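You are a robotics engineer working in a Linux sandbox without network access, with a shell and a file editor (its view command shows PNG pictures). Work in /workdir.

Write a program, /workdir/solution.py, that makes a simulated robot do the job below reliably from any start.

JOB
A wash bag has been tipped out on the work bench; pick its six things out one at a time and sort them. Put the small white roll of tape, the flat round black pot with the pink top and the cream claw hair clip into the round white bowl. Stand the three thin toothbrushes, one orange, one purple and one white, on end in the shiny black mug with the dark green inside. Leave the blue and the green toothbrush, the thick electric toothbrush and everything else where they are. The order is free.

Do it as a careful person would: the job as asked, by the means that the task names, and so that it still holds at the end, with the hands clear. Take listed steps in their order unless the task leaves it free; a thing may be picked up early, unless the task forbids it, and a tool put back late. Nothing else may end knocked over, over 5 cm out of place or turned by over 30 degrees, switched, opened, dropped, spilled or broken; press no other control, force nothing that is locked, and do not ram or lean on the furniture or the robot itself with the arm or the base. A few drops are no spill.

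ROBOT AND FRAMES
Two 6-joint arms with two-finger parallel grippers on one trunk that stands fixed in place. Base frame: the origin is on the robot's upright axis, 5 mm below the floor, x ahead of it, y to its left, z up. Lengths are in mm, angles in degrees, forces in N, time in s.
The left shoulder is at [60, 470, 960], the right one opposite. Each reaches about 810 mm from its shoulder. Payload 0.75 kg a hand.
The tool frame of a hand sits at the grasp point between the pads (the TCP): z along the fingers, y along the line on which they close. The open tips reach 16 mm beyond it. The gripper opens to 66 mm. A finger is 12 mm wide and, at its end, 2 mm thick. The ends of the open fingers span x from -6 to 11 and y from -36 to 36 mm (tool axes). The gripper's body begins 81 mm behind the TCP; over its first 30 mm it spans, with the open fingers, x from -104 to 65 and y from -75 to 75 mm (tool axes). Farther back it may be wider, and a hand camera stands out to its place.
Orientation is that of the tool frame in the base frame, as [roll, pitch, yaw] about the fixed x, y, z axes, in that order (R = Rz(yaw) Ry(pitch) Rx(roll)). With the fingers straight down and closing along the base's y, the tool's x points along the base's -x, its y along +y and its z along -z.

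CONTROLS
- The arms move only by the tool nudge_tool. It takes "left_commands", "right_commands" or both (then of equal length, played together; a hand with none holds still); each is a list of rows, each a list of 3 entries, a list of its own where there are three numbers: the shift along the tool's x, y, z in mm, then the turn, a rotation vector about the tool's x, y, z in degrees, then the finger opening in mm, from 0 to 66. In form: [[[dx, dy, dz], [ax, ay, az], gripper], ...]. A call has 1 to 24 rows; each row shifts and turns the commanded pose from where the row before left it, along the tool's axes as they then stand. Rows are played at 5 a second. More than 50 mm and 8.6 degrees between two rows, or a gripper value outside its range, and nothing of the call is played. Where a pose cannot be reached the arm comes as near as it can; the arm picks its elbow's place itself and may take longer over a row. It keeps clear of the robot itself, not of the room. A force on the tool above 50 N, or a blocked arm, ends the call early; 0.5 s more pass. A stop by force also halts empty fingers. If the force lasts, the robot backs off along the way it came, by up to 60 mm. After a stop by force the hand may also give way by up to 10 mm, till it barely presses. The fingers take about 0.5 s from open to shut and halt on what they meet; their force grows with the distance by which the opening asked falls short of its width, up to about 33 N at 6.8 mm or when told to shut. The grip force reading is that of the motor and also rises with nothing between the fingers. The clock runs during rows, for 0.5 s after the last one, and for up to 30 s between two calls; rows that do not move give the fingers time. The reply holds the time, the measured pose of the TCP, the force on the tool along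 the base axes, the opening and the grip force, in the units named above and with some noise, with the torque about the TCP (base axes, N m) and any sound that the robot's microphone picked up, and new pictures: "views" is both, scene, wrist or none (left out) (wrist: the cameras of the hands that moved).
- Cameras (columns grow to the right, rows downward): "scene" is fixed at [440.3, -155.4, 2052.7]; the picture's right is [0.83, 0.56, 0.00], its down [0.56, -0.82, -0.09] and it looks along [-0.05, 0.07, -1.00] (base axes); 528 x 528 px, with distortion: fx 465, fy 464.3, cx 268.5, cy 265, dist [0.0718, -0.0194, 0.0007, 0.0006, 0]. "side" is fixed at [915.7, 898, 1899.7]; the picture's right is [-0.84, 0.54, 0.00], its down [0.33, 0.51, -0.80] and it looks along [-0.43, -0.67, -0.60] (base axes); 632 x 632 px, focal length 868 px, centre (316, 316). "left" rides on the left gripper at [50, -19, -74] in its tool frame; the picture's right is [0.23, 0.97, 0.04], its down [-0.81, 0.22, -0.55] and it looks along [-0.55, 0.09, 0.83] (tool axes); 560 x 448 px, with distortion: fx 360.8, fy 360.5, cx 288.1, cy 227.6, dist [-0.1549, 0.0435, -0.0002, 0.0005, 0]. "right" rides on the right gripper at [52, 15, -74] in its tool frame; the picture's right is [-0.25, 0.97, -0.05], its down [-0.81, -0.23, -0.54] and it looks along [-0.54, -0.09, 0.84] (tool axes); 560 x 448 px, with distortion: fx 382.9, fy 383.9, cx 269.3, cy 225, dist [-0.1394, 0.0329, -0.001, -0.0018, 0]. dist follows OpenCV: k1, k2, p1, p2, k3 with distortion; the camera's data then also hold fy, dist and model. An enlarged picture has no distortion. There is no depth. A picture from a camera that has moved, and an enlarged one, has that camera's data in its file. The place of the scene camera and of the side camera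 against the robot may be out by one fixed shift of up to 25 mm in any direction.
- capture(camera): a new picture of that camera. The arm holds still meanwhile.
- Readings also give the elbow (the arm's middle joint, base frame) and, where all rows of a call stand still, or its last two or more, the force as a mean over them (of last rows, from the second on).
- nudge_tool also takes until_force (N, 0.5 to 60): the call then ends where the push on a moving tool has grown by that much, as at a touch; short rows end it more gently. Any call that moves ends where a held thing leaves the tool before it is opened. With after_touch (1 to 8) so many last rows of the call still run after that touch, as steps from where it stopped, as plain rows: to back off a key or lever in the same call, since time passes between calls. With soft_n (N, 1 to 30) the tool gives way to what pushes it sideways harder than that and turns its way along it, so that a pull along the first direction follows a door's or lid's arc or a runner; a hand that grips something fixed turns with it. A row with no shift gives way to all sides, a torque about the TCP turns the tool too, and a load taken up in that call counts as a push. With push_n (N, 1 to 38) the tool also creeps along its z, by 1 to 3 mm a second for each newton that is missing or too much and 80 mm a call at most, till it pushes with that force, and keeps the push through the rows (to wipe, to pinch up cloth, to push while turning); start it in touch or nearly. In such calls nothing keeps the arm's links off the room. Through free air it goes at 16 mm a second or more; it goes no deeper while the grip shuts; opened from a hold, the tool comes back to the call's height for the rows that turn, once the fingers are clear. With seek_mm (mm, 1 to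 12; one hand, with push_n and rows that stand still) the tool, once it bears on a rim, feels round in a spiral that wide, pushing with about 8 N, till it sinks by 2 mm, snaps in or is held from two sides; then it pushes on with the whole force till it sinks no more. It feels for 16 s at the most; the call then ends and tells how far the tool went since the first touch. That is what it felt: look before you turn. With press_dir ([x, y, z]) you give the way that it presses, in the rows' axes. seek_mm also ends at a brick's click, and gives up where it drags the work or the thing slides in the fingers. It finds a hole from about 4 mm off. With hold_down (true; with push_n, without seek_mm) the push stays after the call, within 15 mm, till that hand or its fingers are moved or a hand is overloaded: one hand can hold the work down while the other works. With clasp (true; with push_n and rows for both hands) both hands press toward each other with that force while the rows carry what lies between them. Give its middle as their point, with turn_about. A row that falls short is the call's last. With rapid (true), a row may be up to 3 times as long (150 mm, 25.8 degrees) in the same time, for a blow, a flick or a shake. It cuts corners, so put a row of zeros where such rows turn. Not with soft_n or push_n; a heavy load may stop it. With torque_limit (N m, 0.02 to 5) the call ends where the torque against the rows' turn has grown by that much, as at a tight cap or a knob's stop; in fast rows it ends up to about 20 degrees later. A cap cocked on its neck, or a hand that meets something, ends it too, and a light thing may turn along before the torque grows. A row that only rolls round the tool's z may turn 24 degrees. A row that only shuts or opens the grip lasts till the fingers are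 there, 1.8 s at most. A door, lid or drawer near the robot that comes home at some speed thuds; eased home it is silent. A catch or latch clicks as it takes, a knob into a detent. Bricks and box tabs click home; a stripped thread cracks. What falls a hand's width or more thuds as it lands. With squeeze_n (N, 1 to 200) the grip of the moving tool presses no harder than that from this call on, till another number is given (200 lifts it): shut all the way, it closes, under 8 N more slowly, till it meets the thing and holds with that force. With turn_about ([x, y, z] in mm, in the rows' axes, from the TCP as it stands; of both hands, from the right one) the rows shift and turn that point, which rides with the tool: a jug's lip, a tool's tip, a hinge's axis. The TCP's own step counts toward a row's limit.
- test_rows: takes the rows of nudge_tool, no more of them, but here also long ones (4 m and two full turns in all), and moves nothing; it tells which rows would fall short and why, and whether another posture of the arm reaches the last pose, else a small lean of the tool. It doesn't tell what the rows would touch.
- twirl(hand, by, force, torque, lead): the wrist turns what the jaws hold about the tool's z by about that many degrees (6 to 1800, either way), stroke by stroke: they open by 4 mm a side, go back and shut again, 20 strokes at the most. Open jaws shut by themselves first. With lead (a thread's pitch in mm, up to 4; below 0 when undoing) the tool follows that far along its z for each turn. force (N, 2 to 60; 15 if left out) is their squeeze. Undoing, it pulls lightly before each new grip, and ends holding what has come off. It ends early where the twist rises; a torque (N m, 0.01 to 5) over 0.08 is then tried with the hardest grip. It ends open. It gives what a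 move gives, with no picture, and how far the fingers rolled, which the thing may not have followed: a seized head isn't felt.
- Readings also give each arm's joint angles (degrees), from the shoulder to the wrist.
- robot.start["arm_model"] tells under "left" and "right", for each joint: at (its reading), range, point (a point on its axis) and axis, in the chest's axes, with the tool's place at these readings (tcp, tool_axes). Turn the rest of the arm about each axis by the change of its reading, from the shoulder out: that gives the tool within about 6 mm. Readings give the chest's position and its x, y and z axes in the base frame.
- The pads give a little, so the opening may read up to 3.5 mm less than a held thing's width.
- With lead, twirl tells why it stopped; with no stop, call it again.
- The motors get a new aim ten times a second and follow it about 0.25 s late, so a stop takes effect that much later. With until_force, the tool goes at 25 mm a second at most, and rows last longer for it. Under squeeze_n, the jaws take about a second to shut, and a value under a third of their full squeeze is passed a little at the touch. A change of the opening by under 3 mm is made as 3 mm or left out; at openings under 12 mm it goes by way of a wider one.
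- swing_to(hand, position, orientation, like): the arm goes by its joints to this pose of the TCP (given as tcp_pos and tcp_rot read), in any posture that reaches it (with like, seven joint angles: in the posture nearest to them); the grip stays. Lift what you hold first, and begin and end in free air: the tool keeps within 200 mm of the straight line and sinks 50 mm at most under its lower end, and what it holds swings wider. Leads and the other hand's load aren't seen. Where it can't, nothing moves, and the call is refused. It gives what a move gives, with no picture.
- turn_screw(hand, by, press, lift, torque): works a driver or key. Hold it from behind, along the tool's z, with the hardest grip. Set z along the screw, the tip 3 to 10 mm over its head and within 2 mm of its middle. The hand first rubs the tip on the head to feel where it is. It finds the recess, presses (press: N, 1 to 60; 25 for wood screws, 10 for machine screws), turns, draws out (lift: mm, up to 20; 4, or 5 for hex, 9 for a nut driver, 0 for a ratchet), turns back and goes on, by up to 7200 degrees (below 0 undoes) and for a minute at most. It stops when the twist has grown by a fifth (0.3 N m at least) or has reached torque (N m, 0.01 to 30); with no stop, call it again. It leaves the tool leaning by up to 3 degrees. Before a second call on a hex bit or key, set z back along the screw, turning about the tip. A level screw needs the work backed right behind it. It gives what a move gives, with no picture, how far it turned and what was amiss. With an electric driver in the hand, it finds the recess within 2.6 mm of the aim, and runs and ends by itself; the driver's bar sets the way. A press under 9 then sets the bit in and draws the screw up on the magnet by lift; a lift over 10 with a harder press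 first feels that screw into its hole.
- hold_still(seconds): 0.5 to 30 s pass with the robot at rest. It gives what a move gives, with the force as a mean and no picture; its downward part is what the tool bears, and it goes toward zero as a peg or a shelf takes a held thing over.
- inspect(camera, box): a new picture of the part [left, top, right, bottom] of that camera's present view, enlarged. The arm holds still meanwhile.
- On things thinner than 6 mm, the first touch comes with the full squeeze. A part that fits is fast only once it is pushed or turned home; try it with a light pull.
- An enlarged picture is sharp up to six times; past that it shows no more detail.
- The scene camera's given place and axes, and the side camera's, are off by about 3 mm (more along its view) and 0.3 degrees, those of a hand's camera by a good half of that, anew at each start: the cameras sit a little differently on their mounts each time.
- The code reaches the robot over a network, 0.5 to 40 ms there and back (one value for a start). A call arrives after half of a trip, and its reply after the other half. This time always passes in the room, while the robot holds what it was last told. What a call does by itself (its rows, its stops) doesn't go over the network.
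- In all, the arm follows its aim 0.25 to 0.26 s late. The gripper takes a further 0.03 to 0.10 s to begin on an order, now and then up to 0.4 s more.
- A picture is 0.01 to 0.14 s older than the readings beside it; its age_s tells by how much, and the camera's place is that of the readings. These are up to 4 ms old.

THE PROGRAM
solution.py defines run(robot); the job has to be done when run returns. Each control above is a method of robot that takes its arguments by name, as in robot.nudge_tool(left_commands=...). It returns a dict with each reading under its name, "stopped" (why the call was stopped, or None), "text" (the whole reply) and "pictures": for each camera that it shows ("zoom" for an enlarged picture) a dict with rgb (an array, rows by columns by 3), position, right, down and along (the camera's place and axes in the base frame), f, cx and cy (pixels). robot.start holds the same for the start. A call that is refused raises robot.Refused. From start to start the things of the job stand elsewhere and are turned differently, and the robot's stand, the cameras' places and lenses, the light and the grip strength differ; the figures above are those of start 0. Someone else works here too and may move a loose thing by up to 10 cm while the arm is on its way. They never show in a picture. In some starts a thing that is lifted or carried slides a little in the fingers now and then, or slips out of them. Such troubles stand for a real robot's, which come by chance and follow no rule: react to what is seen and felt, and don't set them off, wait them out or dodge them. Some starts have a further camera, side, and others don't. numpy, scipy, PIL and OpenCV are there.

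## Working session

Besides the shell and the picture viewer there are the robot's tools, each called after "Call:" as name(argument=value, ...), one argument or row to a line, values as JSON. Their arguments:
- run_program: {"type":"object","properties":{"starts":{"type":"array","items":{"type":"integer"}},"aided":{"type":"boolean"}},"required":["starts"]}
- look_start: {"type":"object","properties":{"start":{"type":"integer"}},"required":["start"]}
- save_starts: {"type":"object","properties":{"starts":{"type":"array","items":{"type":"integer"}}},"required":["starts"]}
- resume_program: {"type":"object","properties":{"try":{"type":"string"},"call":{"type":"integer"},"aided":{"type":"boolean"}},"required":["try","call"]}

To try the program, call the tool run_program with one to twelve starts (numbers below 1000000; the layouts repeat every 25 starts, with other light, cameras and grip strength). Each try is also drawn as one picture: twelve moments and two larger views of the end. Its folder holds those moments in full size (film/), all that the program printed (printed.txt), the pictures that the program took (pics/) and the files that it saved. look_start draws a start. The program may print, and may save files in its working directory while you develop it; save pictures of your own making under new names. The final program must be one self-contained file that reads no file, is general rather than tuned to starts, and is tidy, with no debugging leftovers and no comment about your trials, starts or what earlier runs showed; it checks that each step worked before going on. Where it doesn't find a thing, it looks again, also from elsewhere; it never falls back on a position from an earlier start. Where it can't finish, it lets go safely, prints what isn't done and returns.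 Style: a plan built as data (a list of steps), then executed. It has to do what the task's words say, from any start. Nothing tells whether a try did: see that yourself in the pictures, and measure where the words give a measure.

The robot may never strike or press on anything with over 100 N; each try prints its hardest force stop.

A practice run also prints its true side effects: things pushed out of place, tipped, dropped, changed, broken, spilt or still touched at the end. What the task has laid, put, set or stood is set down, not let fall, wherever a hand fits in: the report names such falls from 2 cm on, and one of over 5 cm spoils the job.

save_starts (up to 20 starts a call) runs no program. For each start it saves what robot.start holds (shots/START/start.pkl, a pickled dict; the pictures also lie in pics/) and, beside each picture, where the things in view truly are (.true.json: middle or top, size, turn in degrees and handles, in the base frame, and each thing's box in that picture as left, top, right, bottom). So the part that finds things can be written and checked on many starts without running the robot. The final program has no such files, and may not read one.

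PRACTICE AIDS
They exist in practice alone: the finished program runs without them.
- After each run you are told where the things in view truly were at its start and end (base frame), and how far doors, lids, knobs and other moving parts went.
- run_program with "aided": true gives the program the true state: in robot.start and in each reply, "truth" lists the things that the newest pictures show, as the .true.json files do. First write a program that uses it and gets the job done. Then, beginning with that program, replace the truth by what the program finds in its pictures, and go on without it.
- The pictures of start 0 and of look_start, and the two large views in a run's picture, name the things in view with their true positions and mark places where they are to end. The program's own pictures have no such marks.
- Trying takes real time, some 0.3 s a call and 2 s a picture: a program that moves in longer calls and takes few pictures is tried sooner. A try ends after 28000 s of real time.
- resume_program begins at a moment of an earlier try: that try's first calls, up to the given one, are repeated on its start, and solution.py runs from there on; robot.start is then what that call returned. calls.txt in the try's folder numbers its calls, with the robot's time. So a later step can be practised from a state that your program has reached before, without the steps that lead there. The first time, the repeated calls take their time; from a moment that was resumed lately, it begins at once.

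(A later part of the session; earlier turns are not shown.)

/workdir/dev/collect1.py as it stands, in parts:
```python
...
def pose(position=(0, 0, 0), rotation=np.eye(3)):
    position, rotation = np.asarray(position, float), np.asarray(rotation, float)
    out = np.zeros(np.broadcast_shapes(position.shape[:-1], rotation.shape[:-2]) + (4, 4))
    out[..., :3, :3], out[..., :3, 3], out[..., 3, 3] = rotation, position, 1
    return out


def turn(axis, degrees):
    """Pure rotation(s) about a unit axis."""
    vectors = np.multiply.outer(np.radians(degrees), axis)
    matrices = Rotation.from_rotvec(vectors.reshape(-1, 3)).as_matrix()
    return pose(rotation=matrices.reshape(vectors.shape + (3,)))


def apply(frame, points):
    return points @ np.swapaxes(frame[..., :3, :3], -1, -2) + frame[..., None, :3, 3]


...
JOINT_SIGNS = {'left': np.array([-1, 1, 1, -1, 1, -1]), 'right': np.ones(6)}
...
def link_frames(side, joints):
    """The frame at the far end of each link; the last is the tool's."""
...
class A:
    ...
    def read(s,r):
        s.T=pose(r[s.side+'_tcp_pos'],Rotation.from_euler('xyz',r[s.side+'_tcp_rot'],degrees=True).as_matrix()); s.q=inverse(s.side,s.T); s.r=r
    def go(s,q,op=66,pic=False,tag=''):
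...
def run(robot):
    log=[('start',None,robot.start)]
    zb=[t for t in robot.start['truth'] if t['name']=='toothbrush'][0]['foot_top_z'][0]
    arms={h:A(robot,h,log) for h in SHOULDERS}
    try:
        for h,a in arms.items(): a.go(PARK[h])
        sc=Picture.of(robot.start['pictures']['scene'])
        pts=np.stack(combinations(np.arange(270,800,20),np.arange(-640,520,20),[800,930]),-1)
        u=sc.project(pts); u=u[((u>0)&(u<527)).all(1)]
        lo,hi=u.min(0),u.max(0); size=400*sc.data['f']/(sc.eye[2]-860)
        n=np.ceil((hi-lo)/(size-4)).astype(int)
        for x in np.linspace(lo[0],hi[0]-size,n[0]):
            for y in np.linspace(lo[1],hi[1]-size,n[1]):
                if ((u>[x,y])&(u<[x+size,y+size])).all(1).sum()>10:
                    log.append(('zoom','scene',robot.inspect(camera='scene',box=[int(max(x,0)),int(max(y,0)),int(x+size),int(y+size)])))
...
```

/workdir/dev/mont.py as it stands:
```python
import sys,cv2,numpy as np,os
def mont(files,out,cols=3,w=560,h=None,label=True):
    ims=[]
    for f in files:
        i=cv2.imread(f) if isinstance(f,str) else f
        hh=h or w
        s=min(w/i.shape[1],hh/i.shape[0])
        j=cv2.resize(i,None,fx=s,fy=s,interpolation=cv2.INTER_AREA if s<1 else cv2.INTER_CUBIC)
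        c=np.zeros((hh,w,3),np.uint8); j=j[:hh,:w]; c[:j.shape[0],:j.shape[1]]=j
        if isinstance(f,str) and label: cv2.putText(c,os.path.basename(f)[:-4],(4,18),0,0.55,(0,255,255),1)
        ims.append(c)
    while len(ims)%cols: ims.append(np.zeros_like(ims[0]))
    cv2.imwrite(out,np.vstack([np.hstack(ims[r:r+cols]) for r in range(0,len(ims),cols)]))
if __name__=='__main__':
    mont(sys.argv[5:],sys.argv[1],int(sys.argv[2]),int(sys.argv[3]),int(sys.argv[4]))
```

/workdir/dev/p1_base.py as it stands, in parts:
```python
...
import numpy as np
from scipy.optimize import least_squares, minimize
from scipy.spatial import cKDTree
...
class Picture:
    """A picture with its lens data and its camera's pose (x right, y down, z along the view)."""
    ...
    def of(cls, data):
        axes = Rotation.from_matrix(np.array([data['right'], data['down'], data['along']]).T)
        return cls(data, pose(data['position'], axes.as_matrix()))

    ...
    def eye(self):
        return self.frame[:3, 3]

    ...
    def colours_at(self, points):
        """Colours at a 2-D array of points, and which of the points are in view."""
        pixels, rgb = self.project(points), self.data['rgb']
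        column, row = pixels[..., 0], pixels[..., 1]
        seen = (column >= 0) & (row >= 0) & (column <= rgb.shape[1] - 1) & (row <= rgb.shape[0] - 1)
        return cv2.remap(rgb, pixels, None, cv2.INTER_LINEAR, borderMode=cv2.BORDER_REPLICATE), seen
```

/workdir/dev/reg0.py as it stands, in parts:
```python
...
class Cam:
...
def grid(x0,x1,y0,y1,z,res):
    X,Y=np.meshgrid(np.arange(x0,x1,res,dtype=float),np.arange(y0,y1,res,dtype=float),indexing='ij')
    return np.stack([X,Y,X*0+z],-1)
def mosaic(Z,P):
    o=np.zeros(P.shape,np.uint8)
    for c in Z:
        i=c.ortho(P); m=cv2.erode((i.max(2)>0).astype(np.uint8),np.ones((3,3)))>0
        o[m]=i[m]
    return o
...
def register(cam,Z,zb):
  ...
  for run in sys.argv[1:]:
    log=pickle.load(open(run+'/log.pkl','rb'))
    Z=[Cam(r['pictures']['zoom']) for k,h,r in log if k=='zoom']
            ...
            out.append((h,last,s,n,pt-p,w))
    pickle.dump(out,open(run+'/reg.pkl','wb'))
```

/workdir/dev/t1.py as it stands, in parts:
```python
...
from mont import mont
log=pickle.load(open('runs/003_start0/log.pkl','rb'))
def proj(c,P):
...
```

```bash
cd /workdir
cat > dev/t2.py <<'E'
import sys; sys.path.insert(0,'dev')
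from reg0 import *
np.set_printoptions(suppress=True,precision=1,linewidth=200)
for run in sys.argv[1:]:
    log=pickle.load(open(run+'/log.pkl','rb'))
    Z=[Cam(r['pictures']['zoom']) for k,h,r in log if k=='zoom']
    th=log[0][2]['truth']
    zb=[t for t in th if t['name']=='toothbrush'][0]['foot_top_z'][0]
    out=[]; s1=''
    for k,a,r in log:
        if k!='go': continue
        h=a[0]
        if isinstance(a[2],tuple): s1+=str(np.array(r[h+'_tcp_pos'])-a[2][1])
        if r.get('pictures'):
            cam=Cam(r['pictures'][h])
            c,s,n=register(cam,Z,zb)
            p,R=pose(r,h); E=c.R@cam.R.T
            pt=c.p+E@(p-cam.p); w=Rot.from_matrix(E).as_rotvec(degrees=True)
            out.append((h,{k:v for k,v in r.items() if k!='pictures'},s,n,pt-p,w))
    print(run,len(Z),'maxF',max(np.linalg.norm(r[a[0]+'_force']) for k,a,r in log if k=='go').round(),'ncc',' '.join('%.2f'%o[2] for o in out))
    print(s1.replace('  ',' '))
    pickle.dump(out,open(run+'/reg.pkl','wb'))
E
(OMP_NUM_THREADS=1 python3 dev/t2.py runs/006_start{1,2,6,13} > /tmp/o1 &  OMP_NUM_THREADS=1 python3 dev/t2.py runs/006_start{16,20,24,36} > /tmp/o2; wait); cat /tmp/o1 /tmp/o2
cat > /tmp/a.py <<'E'
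import sys; sys.path.insert(0,'dev')
import pickle
from p1_base import *
np.set_printoptions(suppress=True,precision=1,linewidth=200)
for run in (2,20):
    for h,r,s,n,dp,w in pickle.load(open(f'runs/006_start{run}/reg.pkl','rb')):
        if h=='left' and run==20: continue
        q=np.delete(r[h+'_joint angles'],2)*JOINT_SIGNS[h]; F=link_frames(h,q)
        print(run,h[0],q.round().astype(int),'dp',dp,'w',w,'waist',F[0][:3,:3].T@w,'l5',F[4][:3,:3].T@w)
E
python3 /tmp/a.py
```

```text
runs/006_start1 6 maxF 28.0 ncc 0.88 0.89 0.90 0.82 0.81 0.85 0.71 0.82 0.90 0.89 0.82 0.76 0.82 0.78 0.87 0.83
[0.2 0.3 3.1][ 0.4 -0.6 -2.7][ 0.1 0.1 -0.2][ 0.1 0.1 -0.5][ 0.1 0.1 -0.5][ 0.8 -0.1 1.1][0.8 1.4 0.9][-0.5 0.6 2.1][-1.1 -0.1 -1.5][-1.2 -0.4 -2.8]
runs/006_start2 8 maxF 36.0 ncc 0.67 0.88 0.72 0.64 0.60 0.63 0.27 0.88 0.90 0.90 0.80 0.87 0.89 0.88 0.84 0.86
[-0.4 1. 15.6][-0.6 0.9 0.1][-0.6 0.1 2.5][-0.2 -0.3 0.6][-0.5 0.4 -3.7][ 0. -0.2 2.8][ 0.2 0.3 -0.8][-0.2 0.  3.2][-0.2 -0.1 -2.6][-0.2 -0.1 -2.9]
runs/006_start6 6 maxF 33.0 ncc 0.63 0.72 0.65 0.65 0.66 0.63 0.57 0.70 0.82 0.80 0.73 0.65 0.75 0.76 0.72 0.72
[0.9 0.5 1.4][ 1.5 -1. -1.1][-0.1 -0.8 1.1][-0.3 -1.8 1.3][-1.8 0.1 -0.7][-0.3 0.3 3.4][ 0.3 0.7 -0.8][0.2 0.8 0.3][ 0.2 0.4 -1.5][ 0.2 0.4 -1.5]
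runs/006_start13 8 maxF 30.0 ncc 0.74 0.80 0.76 0.72 0.71 0.69 0.40 0.61 0.74 0.57 0.53 0.40 0.17 0.44 0.61 0.69
[0.6 1.7 0.4][ 0.1 0.7 -1.3][ 0.9 -1.1 1.7][-0.5 0. -1.9][-0.6 0.1 -0.8][-0.9 0.3 0.6][ 0.  0.8 -0.3][0.6 0.5 0.9][1. 0.5 0.2][ 0.7 0. -0.6]
runs/006_start16 8 maxF 26.0 ncc 0.75 0.89 0.72 0.69

runs/006_start20 8 maxF 32.0 ncc 0.86 0.72 0.83 0.77 0.77 0.74 0.74 0.76 0.71 0.84 0.82 0.66 0.83 0.86 0.77 0.80
[ 1.8 -0.6 5.3][-0.5 0.3 -3.4][-0.5 0.8 -0.2][-0.3 0.5 -2.3][ 0.2 -0.2 -1.5][-0.4 -0.9 1.5][-0.1 0.1 -1.7][1. 0.8 2.4][1.1 1.2 1.9][ 0.1 0.4 -1.4]
runs/006_start24 8 maxF 33.0 ncc 0.84 0.91 0.90 0.85 0.70 0.79 0.76 0.87 0.92 0.92 0.88 0.84 0.92 0.88 0.88 0.88
[1.9 1. 0.7][-0.5 -1.1 0.7][-1.1 -0.5 0.7][-1. -0.4 -0.9][-1. -0.4 -0.9][ 0.1 -0.7 1.1][ 0.6 -0.2 1.1][ 0.4 -0.1 -1.2][ 0.  0.5 -0.8][ 0.  0.5 -0.8]
runs/006_start36 8 maxF 33.0 ncc 0.74 0.87 0.80 0.48 0.30 0.77 0.81 0.82 0.85 0.83 0.79 0.83 0.85 0.84 0.83 0.82
[-0.2 -0.8 2.3][-1. -0. -3.][-0.5 -0.2 0.9][ 0.1 -0.8 -0.7][ 0.2 -0.9 -0.7][-0.  1.9 -1. ][-0.  1.8 -1.3][-0.1 1.7 4.6][-0.2 0.5 0.7][-0.5 -0.8 -2.2]
2 l [-42  15  52   0 102   0] dp [-12.1  15.9  11.8] w [-4.   2.2 -1.9] waist [-4.5 -1.  -1.9] l5 [ 4.8 -1.   0.9]
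2 l [-40  14  71   0  72 150] dp [-8.6 19.3 10.3] w [-4.3  2.  -0.3] waist [-4.6 -1.2 -0.3] l5 [ 4.3 -1.2 -1.5]
2 l [-25   8  76   0  92  60] dp [-9.8 20.3  9.3] w [-5.3  1.3 -0.5] waist [-5.3 -1.  -0.5] l5 [ 5.4 -1.   0.1]
2 l [-49  28  52   1  70 -60] dp [-8.4 12.9 10.9] w [-3.6  2.5 -0.4] waist [-4.2 -1.  -0.4] l5 [ 3.9 -1.  -1.7]
2 l [-56  41  33   0  72   0] dp [-9.6 16.8 12. ] w [-3.1  2.8 -0.9] waist [-4.1 -1.  -0.9] l5 [ 3.9 -1.  -1.6]
2 l [-56  40  43   1  64   0] dp [-8.2 16.  10.1] w [-3.3  2.8 -0.3] waist [-4.2 -1.1 -0.3] l5 [ 3.7 -1.1 -2.1]
2 l [-56  42  44   0  66   0] dp [-8.2 28.8 12.1] w [0.9 3.5 5.5] waist [-2.4  2.7  5.5] l5 [-0.4  2.8 -6. ]
2 r [ 41  15  50   0 103   0] dp [-10.1   6.1   6.6] w [ 1.1  1.  -2.1] waist [ 1.5  0.  -2.1] l5 [-1.1  0.   2.3]
2 r [  40   14   70    0   72 -150] dp [-6.8  8.7  6.3] w [ 1.6  1.2 -2.3] waist [ 2.  -0.1 -2.3] l5 [-0.9 -0.1  2.9]
2 r [ 25   8  75   0  93 -60] dp [-7.3  4.2  5.6] w [ 1.3  0.6 -2.5] waist [ 1.4 -0.  -2.5] l5 [-1.3 -0.   2.6]
2 r [48 27 54  0 70 60] dp [-9.2  8.   3.9] w [ 1.6  1.8 -2.1] waist [ 2.4 -0.  -2.1] l5 [-1.1 -0.   3. ]
2 r [49 16 75  0 55  1] dp [-7.7  6.6  3.4] w [ 1.6  1.8 -2.3] waist [ 2.4 -0.  -2.3] l5 [-0.8  0.   3.3]
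2 r [49 32 48  0 88  0] dp [-8.5  7.3  3.9] w [ 1.1  1.2 -2.4] waist [ 1.7  0.  -2.4] l5 [-1.1  0.   2.6]
2 r [49 38 47  0 91  0] dp [-8.4  7.4  3.1] w [ 0.8  1.1 -2.6] waist [ 1.3  0.1 -2.6] l5 [-1.1  0.1  2.7]
2 r [ -2  -4 103  65  61  46] dp [-6.9  1.8 10.1] w [ 2.4  1.5 -1.5] waist [ 2.3  1.6 -1.5] l5 [-1.3 -0.3  2.9]
2 r [ 42  -4  98 -53  50 -63] dp [-7.4  4.   4.5] w [ 2.7  0.7 -1.9] waist [ 2.4 -1.3 -1.9] l5 [-0.6  0.6  3.2]
20 r [ 42  15  51   0 103   0] dp [  8.2 -22.1   4.5] w [-2.7 -0.4 -1.5] waist [-2.3  1.5 -1.5] l5 [2.6 1.5 1. ]
20 r [  40   14   86   -1   56 -149] dp [  6.  -12.8   2.5] w [-2.9 -0.1  0.3] waist [-2.3  1.8  0.3] l5 [ 2.   1.8 -1.2]
20 r [ 25   8  91   0  77 -60] dp [  9.5 -19.5   3.8] w [-3.2  0.3  0.2] waist [-2.8  1.6  0.2] l5 [ 2.8  1.6 -0.4]
20 r [48 27 70  0 54 60] dp [  4.9 -16.9  -0.1] w [-2.8 -0.6  0. ] waist [-2.3  1.7  0. ] l5 [ 2.   1.7 -1.2]
20 r [49 18 88 -1 40  0] dp [  6.8 -16.6  -0.5] w [-2.5 -0.5  0.6] waist [-2.1  1.6  0.6] l5 [ 1.4  1.6 -1.6]
20 r [49 33 62  0 76  0] dp [  8.8 -19.5   2.7] w [-2.7 -0.9  0. ] waist [-2.5  1.4  0. ] l5 [ 2.5  1.4 -0.5]
20 r [49 39 62  0 75  0] dp [  8.8 -18.8   3. ] w [-2.9 -1.   0.2] waist [-2.6  1.5  0.2] l5 [ 2.6  1.5 -0.4]
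20 r [ -2  -1 114  74  56  28] dp [-2.4 -7.9 -5.5] w [-1.7  1.6  3. ] waist [-1.7  1.5  3. ] l5 [ 2.8  2.4 -0.8]
20 r [ 43  -1 111 -66  42 -44] dp [ 10.  -11.4  10.2] w [-1.7 -1.6 -0. ] waist [-2.3 -0.  -0. ] l5 [ 1.7  0.8 -1.4]
```

```bash
cd /workdir; cat > /tmp/a.py <<'E'
import sys; sys.path.insert(0,'dev')
from reg0 import *
ims=[]
for run in (1,2,6,13,16,20,24,36):
    log=pickle.load(open(f'runs/006_start{run}/log.pkl','rb'))
    Z=[Cam(r['pictures']['zoom']) for k,h,r in log if k=='zoom']
    zb=[t for t in log[0][2]['truth'] if t['name']=='toothbrush'][0]['foot_top_z'][0]
    ims.append(mosaic(Z,grid(230,780,-650,500,zb,1))[...,::-1].copy())
mont(ims,'pics/a.png',2,920,440)
E
python3 /tmp/a.py
```

```text
(no output)
```

View /workdir/pics/a.png

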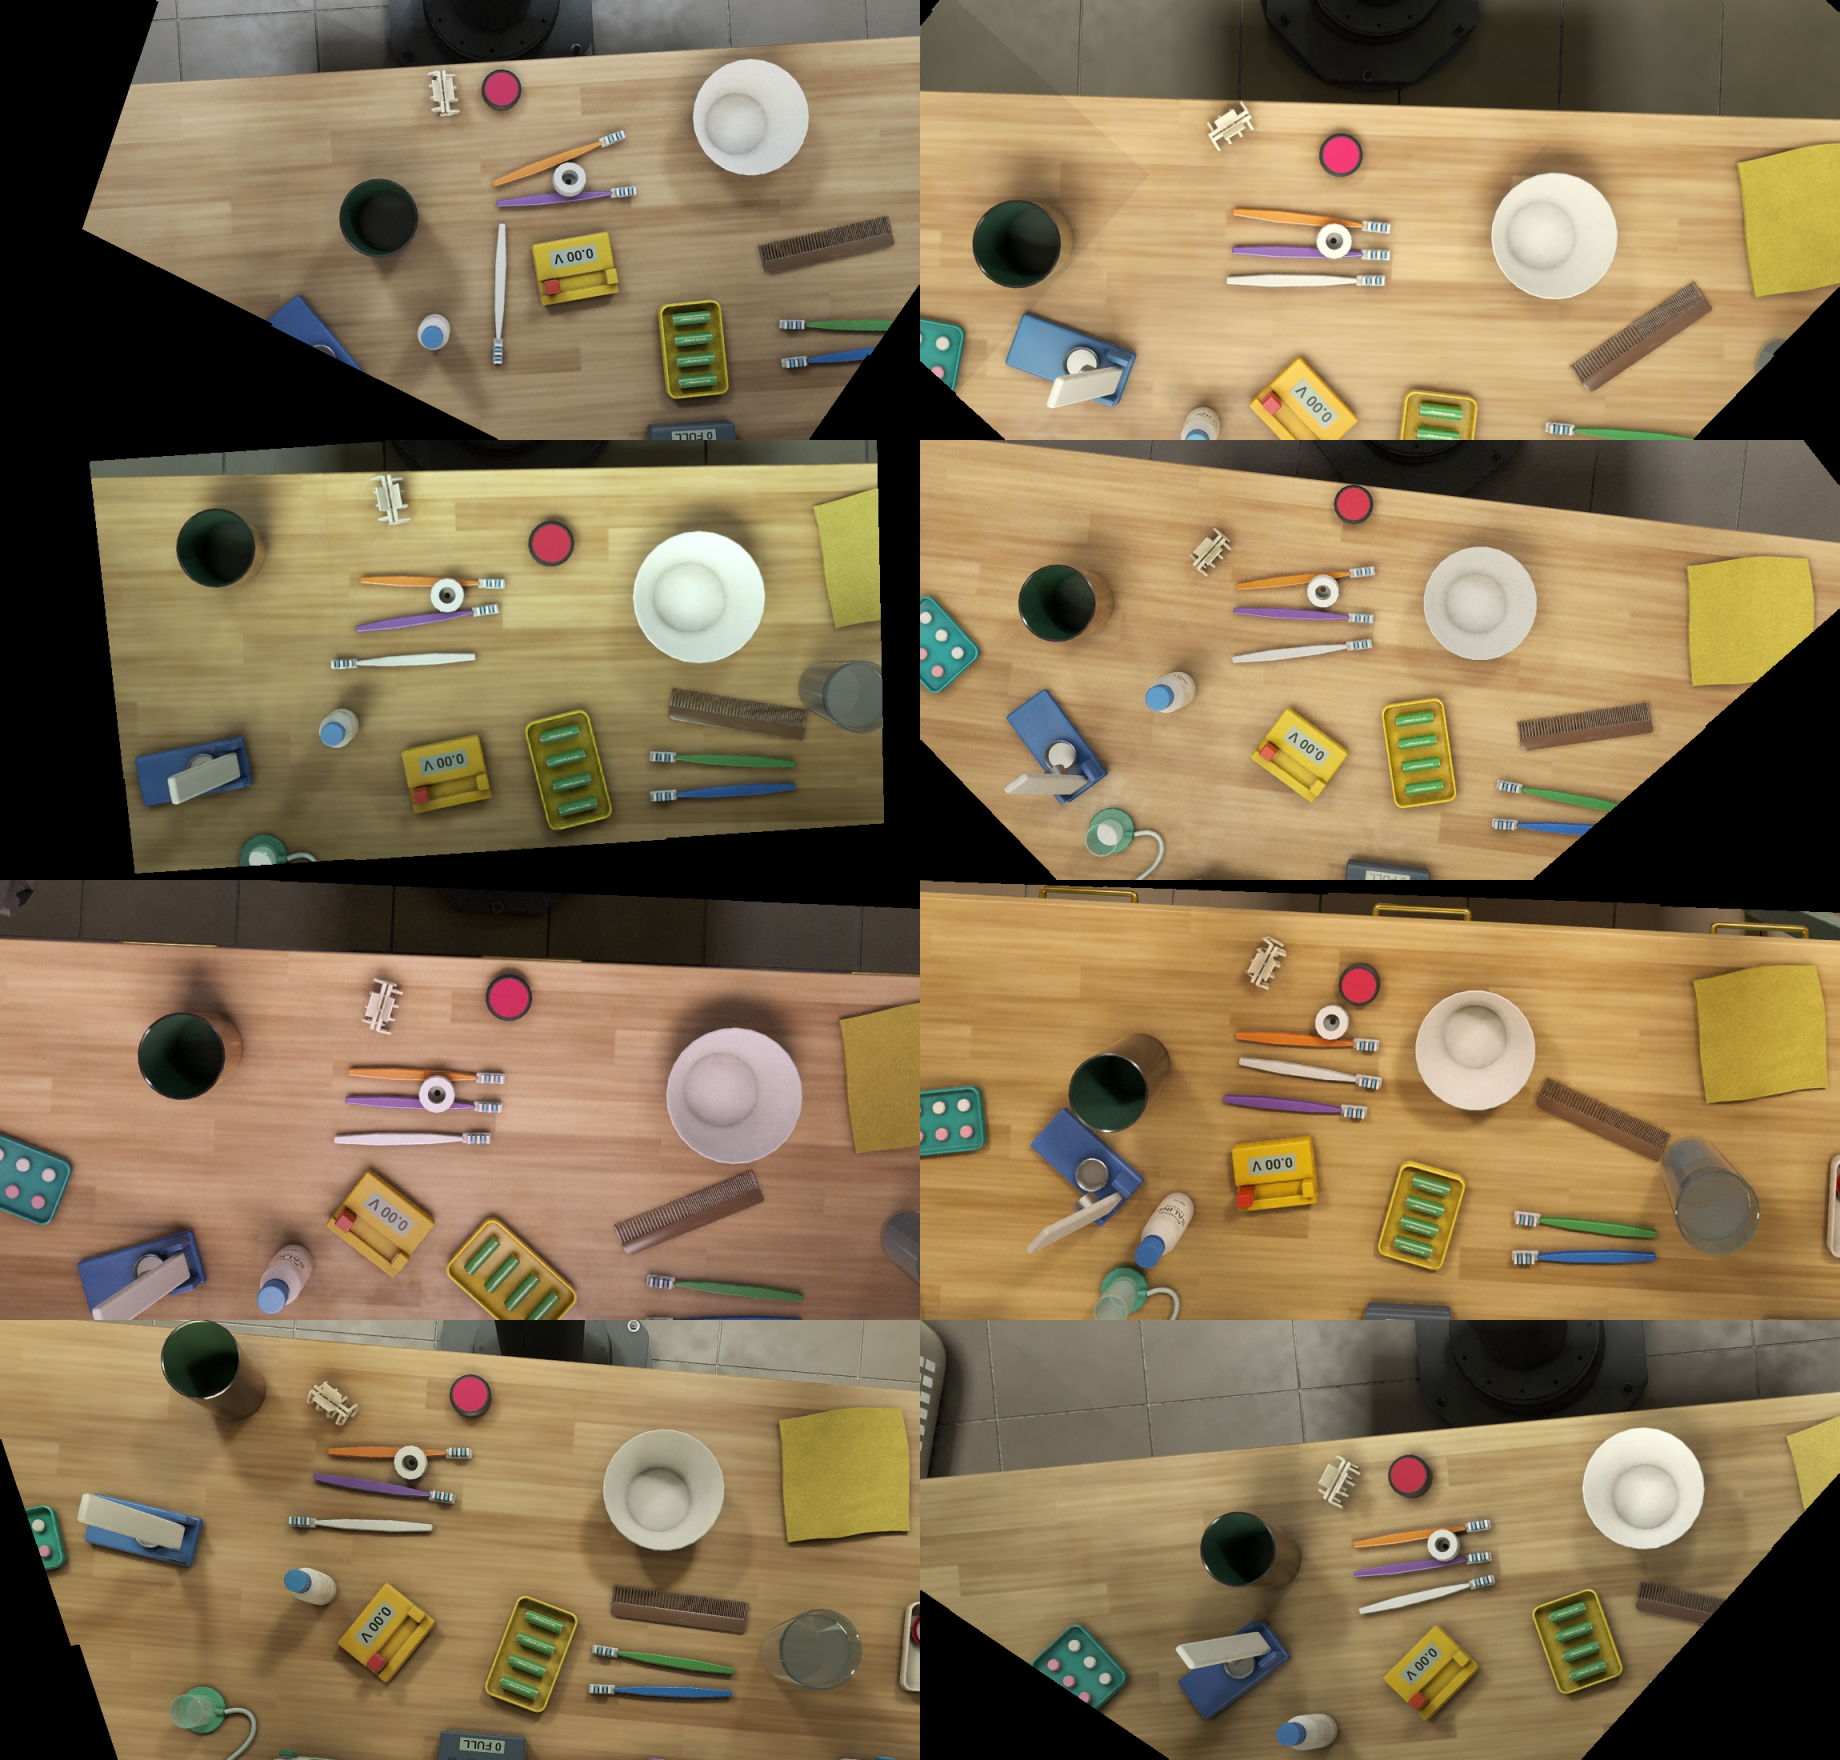

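```bash
cd /workdir; cat > dev/p2_view.py <<'E'

def blur(image, sigma):
    """Gaussian blur; wide ones are done on a shrunken copy."""
    image = np.asarray(image, np.float32)
    shrink = int(sigma // 3)
    if shrink < 2:
        return cv2.GaussianBlur(image, (0, 0), sigma)
    small = cv2.resize(image, None, fx=1 / shrink, fy=1 / shrink, interpolation=cv2.INTER_AREA)
    return cv2.resize(cv2.GaussianBlur(small, (0, 0), sigma / shrink), image.shape[1::-1])


def local_mean(image, mask, sigma):
    """Blur that takes in the masked cells only; it fades to zero far from them."""
    weight = mask.astype(np.float32).reshape(mask.shape + (1,) * (image.ndim - 2))
    return blur(image * weight, sigma) / (blur(mask, sigma).reshape(weight.shape) + 1e-3)


def shrunk(mask, cells):
    kernel = cv2.getStructuringElement(cv2.MORPH_ELLIPSE, (2 * cells + 1,) * 2)
    return cv2.erode(mask.astype(np.uint8), kernel) > 0


def grown(mask, cells):
    return ~shrunk(~mask, cells)


def ramp(value, zero, one):
    return np.clip((value - zero) / (one - zero), 0, 1)


class TopView:
    """Pictures from one eye laid flat on the bench top: rows run along x, columns along y."""

    def __init__(self, pictures, level, area, cell=1.0):
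        self.eye, self.level, self.cell = pictures[0].eye, level, cell
        self.corner = np.array(area[0], float)
        x, y = np.meshgrid(*(np.arange(low, high, cell) for low, high in zip(*area)), indexing='ij')
        self.points = np.stack([x, y, np.full(x.shape, level)], axis=-1)
        self.logs = np.zeros(self.points.shape, np.float32)
        self.seen = np.zeros(x.shape, bool)
        for picture in pictures:
            colours, seen = picture.colours_at(self.points)
            logs = np.log(colours.astype(np.float32) + 8)
            shared = seen & self.seen
            if shared.sum() > 100:
                logs += np.median((self.logs - logs)[shared], axis=0)
            self.logs[seen] = logs[seen]
            self.seen |= seen

    def tell_wood(self, likely):
        """Find the bare wood, starting from cells that are mostly wood, and colours relative to it.

        red is log(R/G), yellow is log(G/B) and light the log brightness, each less that of the
        wood nearby, which cancels the light's colour and strength.
        """
        logs = local_mean(self.logs, self.seen, 0.7)
        tone = logs @ np.array([[1, -1, 0], [0, 1, -1], [1 / 3] * 3], np.float32).T
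        sample = tone[likely & self.seen]
        tone -= np.median(sample[::7], axis=0) if len(sample) else 0
        rough = blur(np.abs(logs - local_mean(logs, self.seen, 2)).max(axis=-1), 1.5)
        smooth = self.seen & (rough < 0.03)
        for tolerance, reach in ((1.6, 60), (1.0, 25)):
            wood = smooth & likely & (np.square(tone / (0.08, 0.13, 0.7)).sum(axis=-1) < tolerance ** 2)
            tone -= local_mean(tone, shrunk(wood, 2), reach / self.cell)
        self.red, self.yellow, self.light = np.moveaxis(tone, -1, 0)
        self.rough = rough * shrunk(self.seen, 3)
        self.strange = np.linalg.norm(tone / (0.08, 0.13, 0.7), axis=-1)
        self.wood = smooth & (self.strange < 1)
        return self

    def cells(self, points):
        """Fractional row and column at which points in space appear."""
        stretch = (self.eye[2] - self.level) / np.maximum(self.eye[2] - points[..., 2:], 1)
        return (self.eye[:2] + (points[..., :2] - self.eye[:2]) * stretch - self.corner) / self.cell

    def point(self, cells, height):
        """The points at a height above the bench that appear at the given cells."""
        flat = self.corner + np.asarray(cells) * self.cell
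        place = flat + (self.eye[:2] - flat) * height / (self.eye[2] - self.level)
        return np.concatenate([place, np.full(place.shape[:-1] + (1,), self.level + height)], axis=-1)

    def sample(self, layer, points):
        """A layer's values where the points appear; zero outside the view."""
        return map_coordinates(layer, np.moveaxis(self.cells(points), -1, 0), np.float32, order=1)

E
sed -i 's/^from scipy.optimize/from scipy.ndimage import map_coordinates\nfrom scipy.optimize/' dev/p1_base.py
cat > dev/common.py <<'E'
import sys,pickle,glob,time,json
sys.path.insert(0,'/workdir/dev')
from mont import mont
for _f in sorted(glob.glob('/workdir/dev/p[0-9]_*.py')): exec(compile(open(_f).read(),_f,'exec'))
np.set_printoptions(suppress=True,precision=1,linewidth=200)
RUNS=[f'/workdir/runs/006_start{r}' for r in (1,2,6,13,16,20,24,36)]
def load(run):
    log=pickle.load(open(run+'/log.pkl','rb'))
    tiles=[Picture.of(r['pictures']['zoom']) for k,h,r in log if k=='zoom']
    zb=[t for t in log[0][2]['truth'] if t['name']=='toothbrush'][0]['foot_top_z'][0]
    return log,tiles,zb
def bgr(v): return np.clip(np.exp(v.logs)-8,0,255).astype(np.uint8)[...,::-1].copy()
def rpose(r,h): return pose(r[h+'_tcp_pos'],Rotation.from_euler('xyz',r[h+'_tcp_rot'],degrees=True).as_matrix())
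E
cat > /tmp/a.py <<'E'
import sys; sys.path.insert(0,'dev')
from common import *
ims=[]
for run in RUNS:
    log,tiles,zb=load(run); t=time.time()
    v=TopView(tiles,zb,((230,-650),(780,500))); v.tell_wood(v.points[...,0]>380); print(time.time()-t)
    o=np.clip(128+np.stack([-v.yellow*300,v.light*150,v.red*400],-1),0,255).astype(np.uint8)
    o[v.wood]=(o[v.wood]*0.5).astype(np.uint8)
    ims.append(o)
mont(ims,'pics/a.png',2,920,440)
E
python3 /tmp/a.py
```

```text
0.3591959476470947
0.3481869697570801
0.2814671993255615
0.34113645553588867
0.3613870143890381
0.3565943241119385
0.3275580406188965
0.3405904769897461
```

View /workdir/pics/a.png

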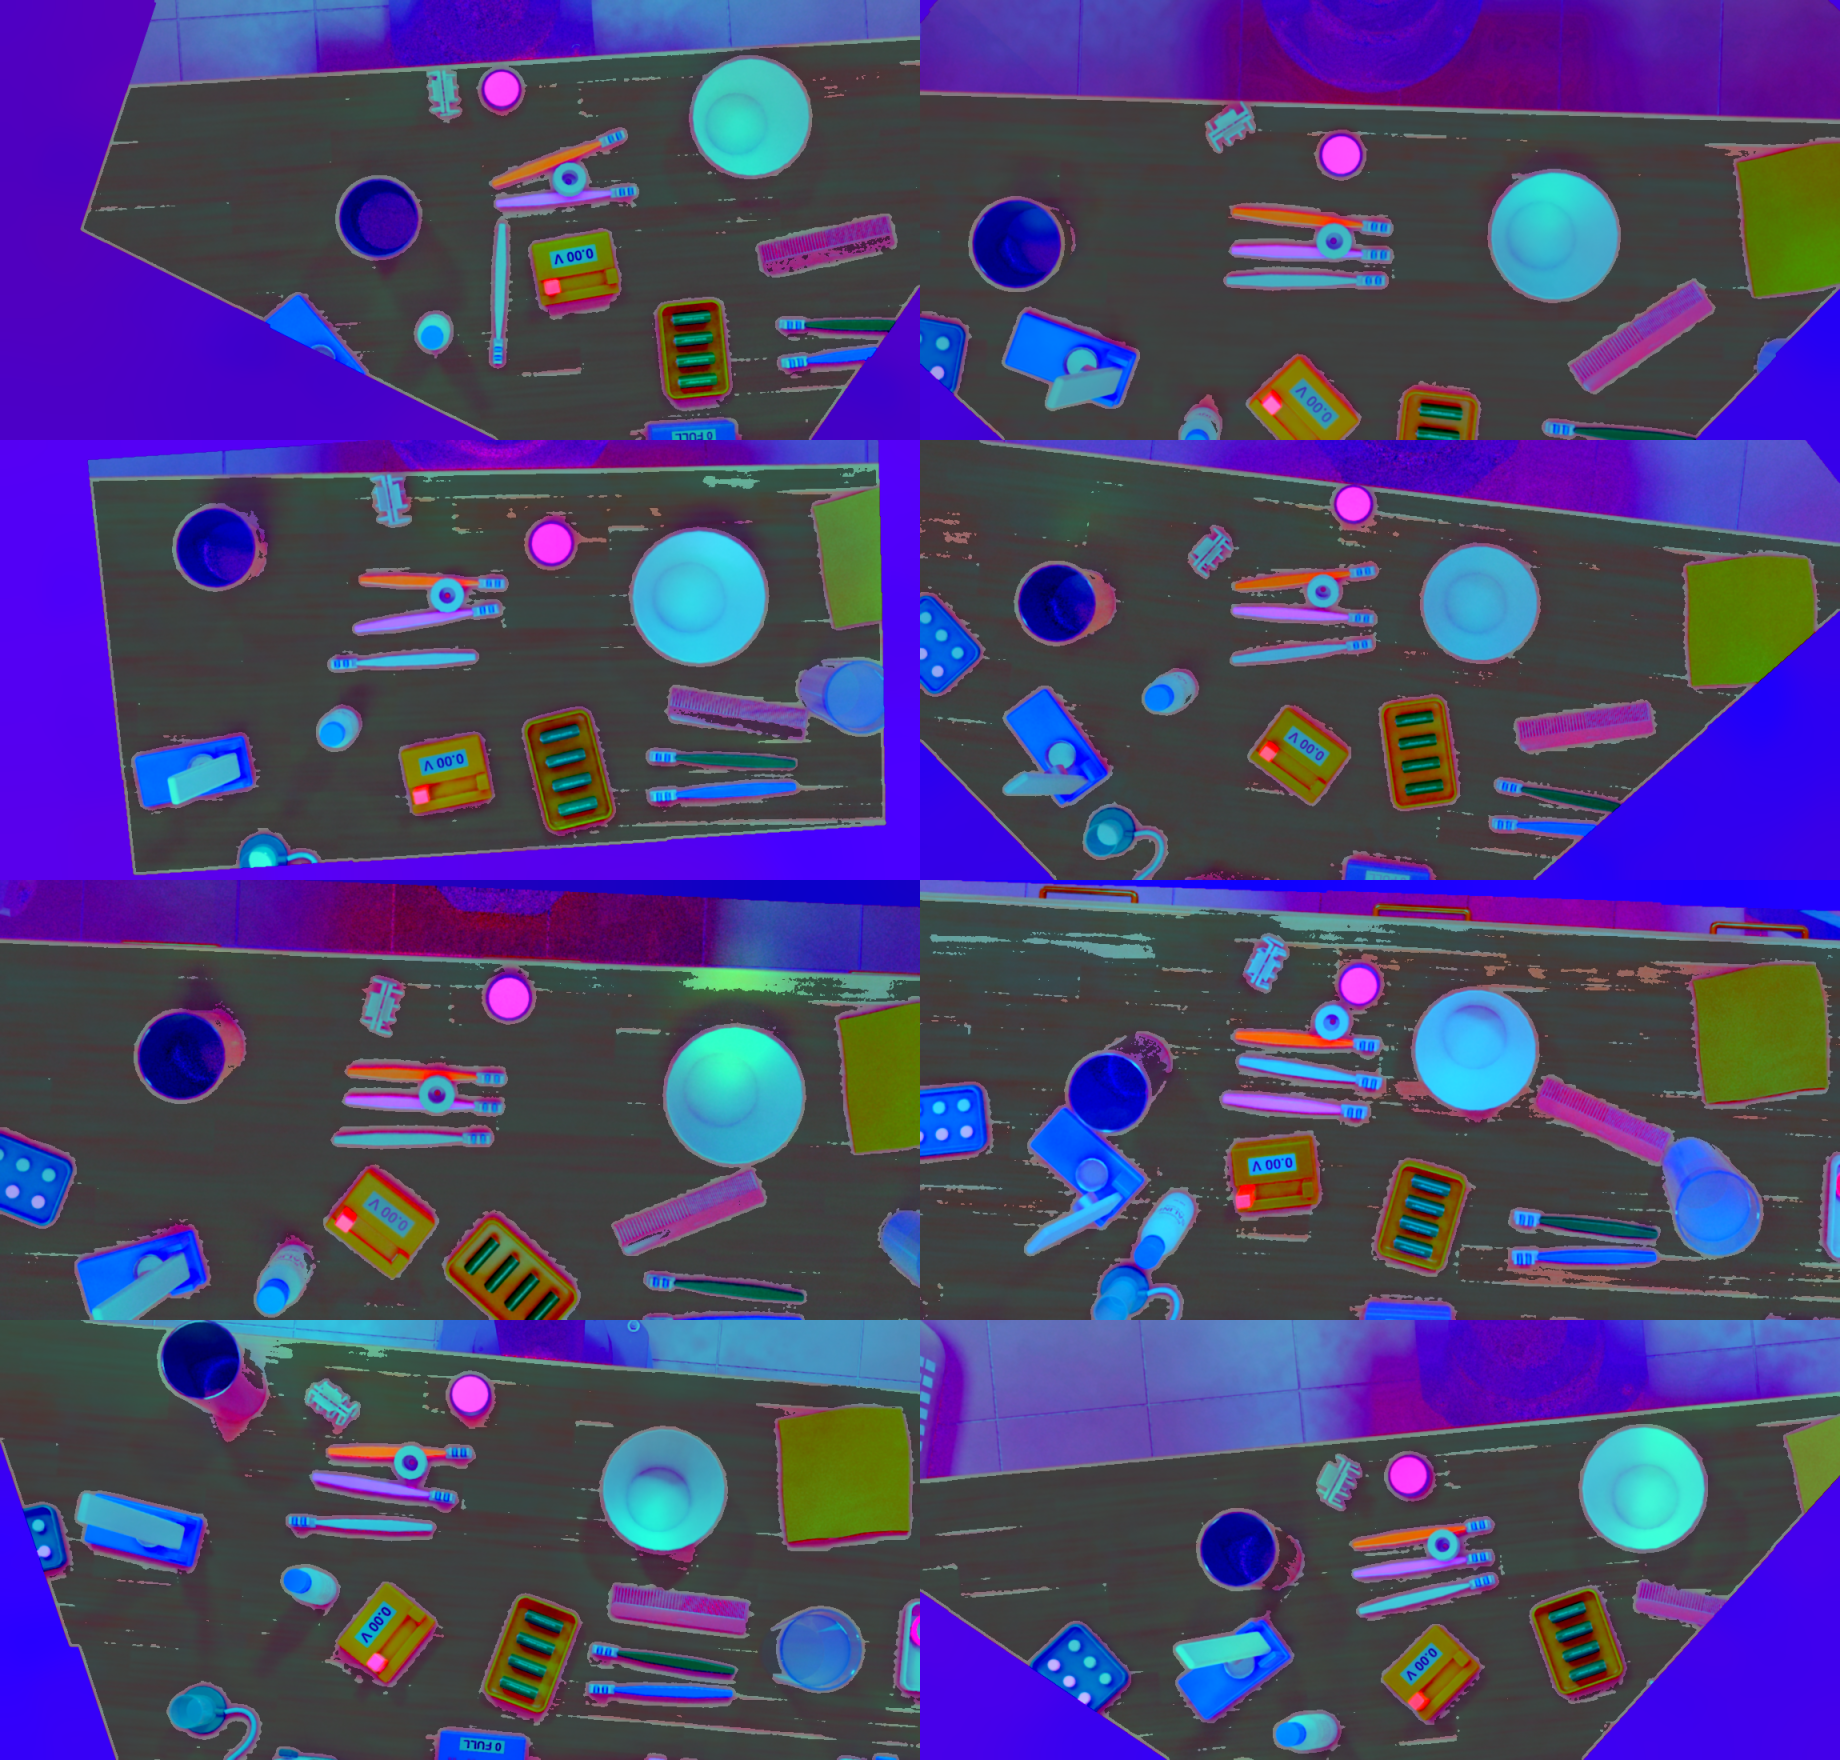

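```bash
cd /workdir
cat > /tmp/a.py <<'E'
import sys; sys.path.insert(0,'dev')
from common import *
log,tiles,zb=load('runs/003_start0')
def crop(pic,c,yaw,z,hx,hy,k,step=10):
    A,B=np.meshgrid(np.arange(-hx,hx,1/k),np.arange(-hy,hy,1/k))
    P=apply(pose([c[0],c[1],zb+z])@turn(Z,yaw),np.stack([A,-B,A*0],-1).reshape(-1,3)).reshape(A.shape+(3,))
    o=pic.colours_at(P)[0][...,::-1].copy()
    for v in range(-hx,hx,step): cv2.line(o,((v+hx)*k,0),((v+hx)*k,2000),(0,160,0),1); cv2.putText(o,str(v),((v+hx)*k,12),0,0.4,(0,0,0))
    for v in range(-hy,hy,step): cv2.line(o,(0,(v+hy)*k),(2000,(v+hy)*k),(0,160,0),1)
    return o
s=np.array([-15,-10])
a=crop(tiles[4],np.array([486,-77])+s,84,7,110,20,7)
b=crop(tiles[2],np.array([479,-235])+s,162,23,40,30,7)
c=crop(tiles[4],np.array([516,-63])+s,84,23,30,30,7)
d=crop(tiles[1],np.array([418,-39])+s,84,18,40,30,7)
cv2.imwrite('pics/a.png',np.vstack([a,np.hstack([b,c,d])]))
E
python3 /tmp/a.py
```

```text
(no output)
```

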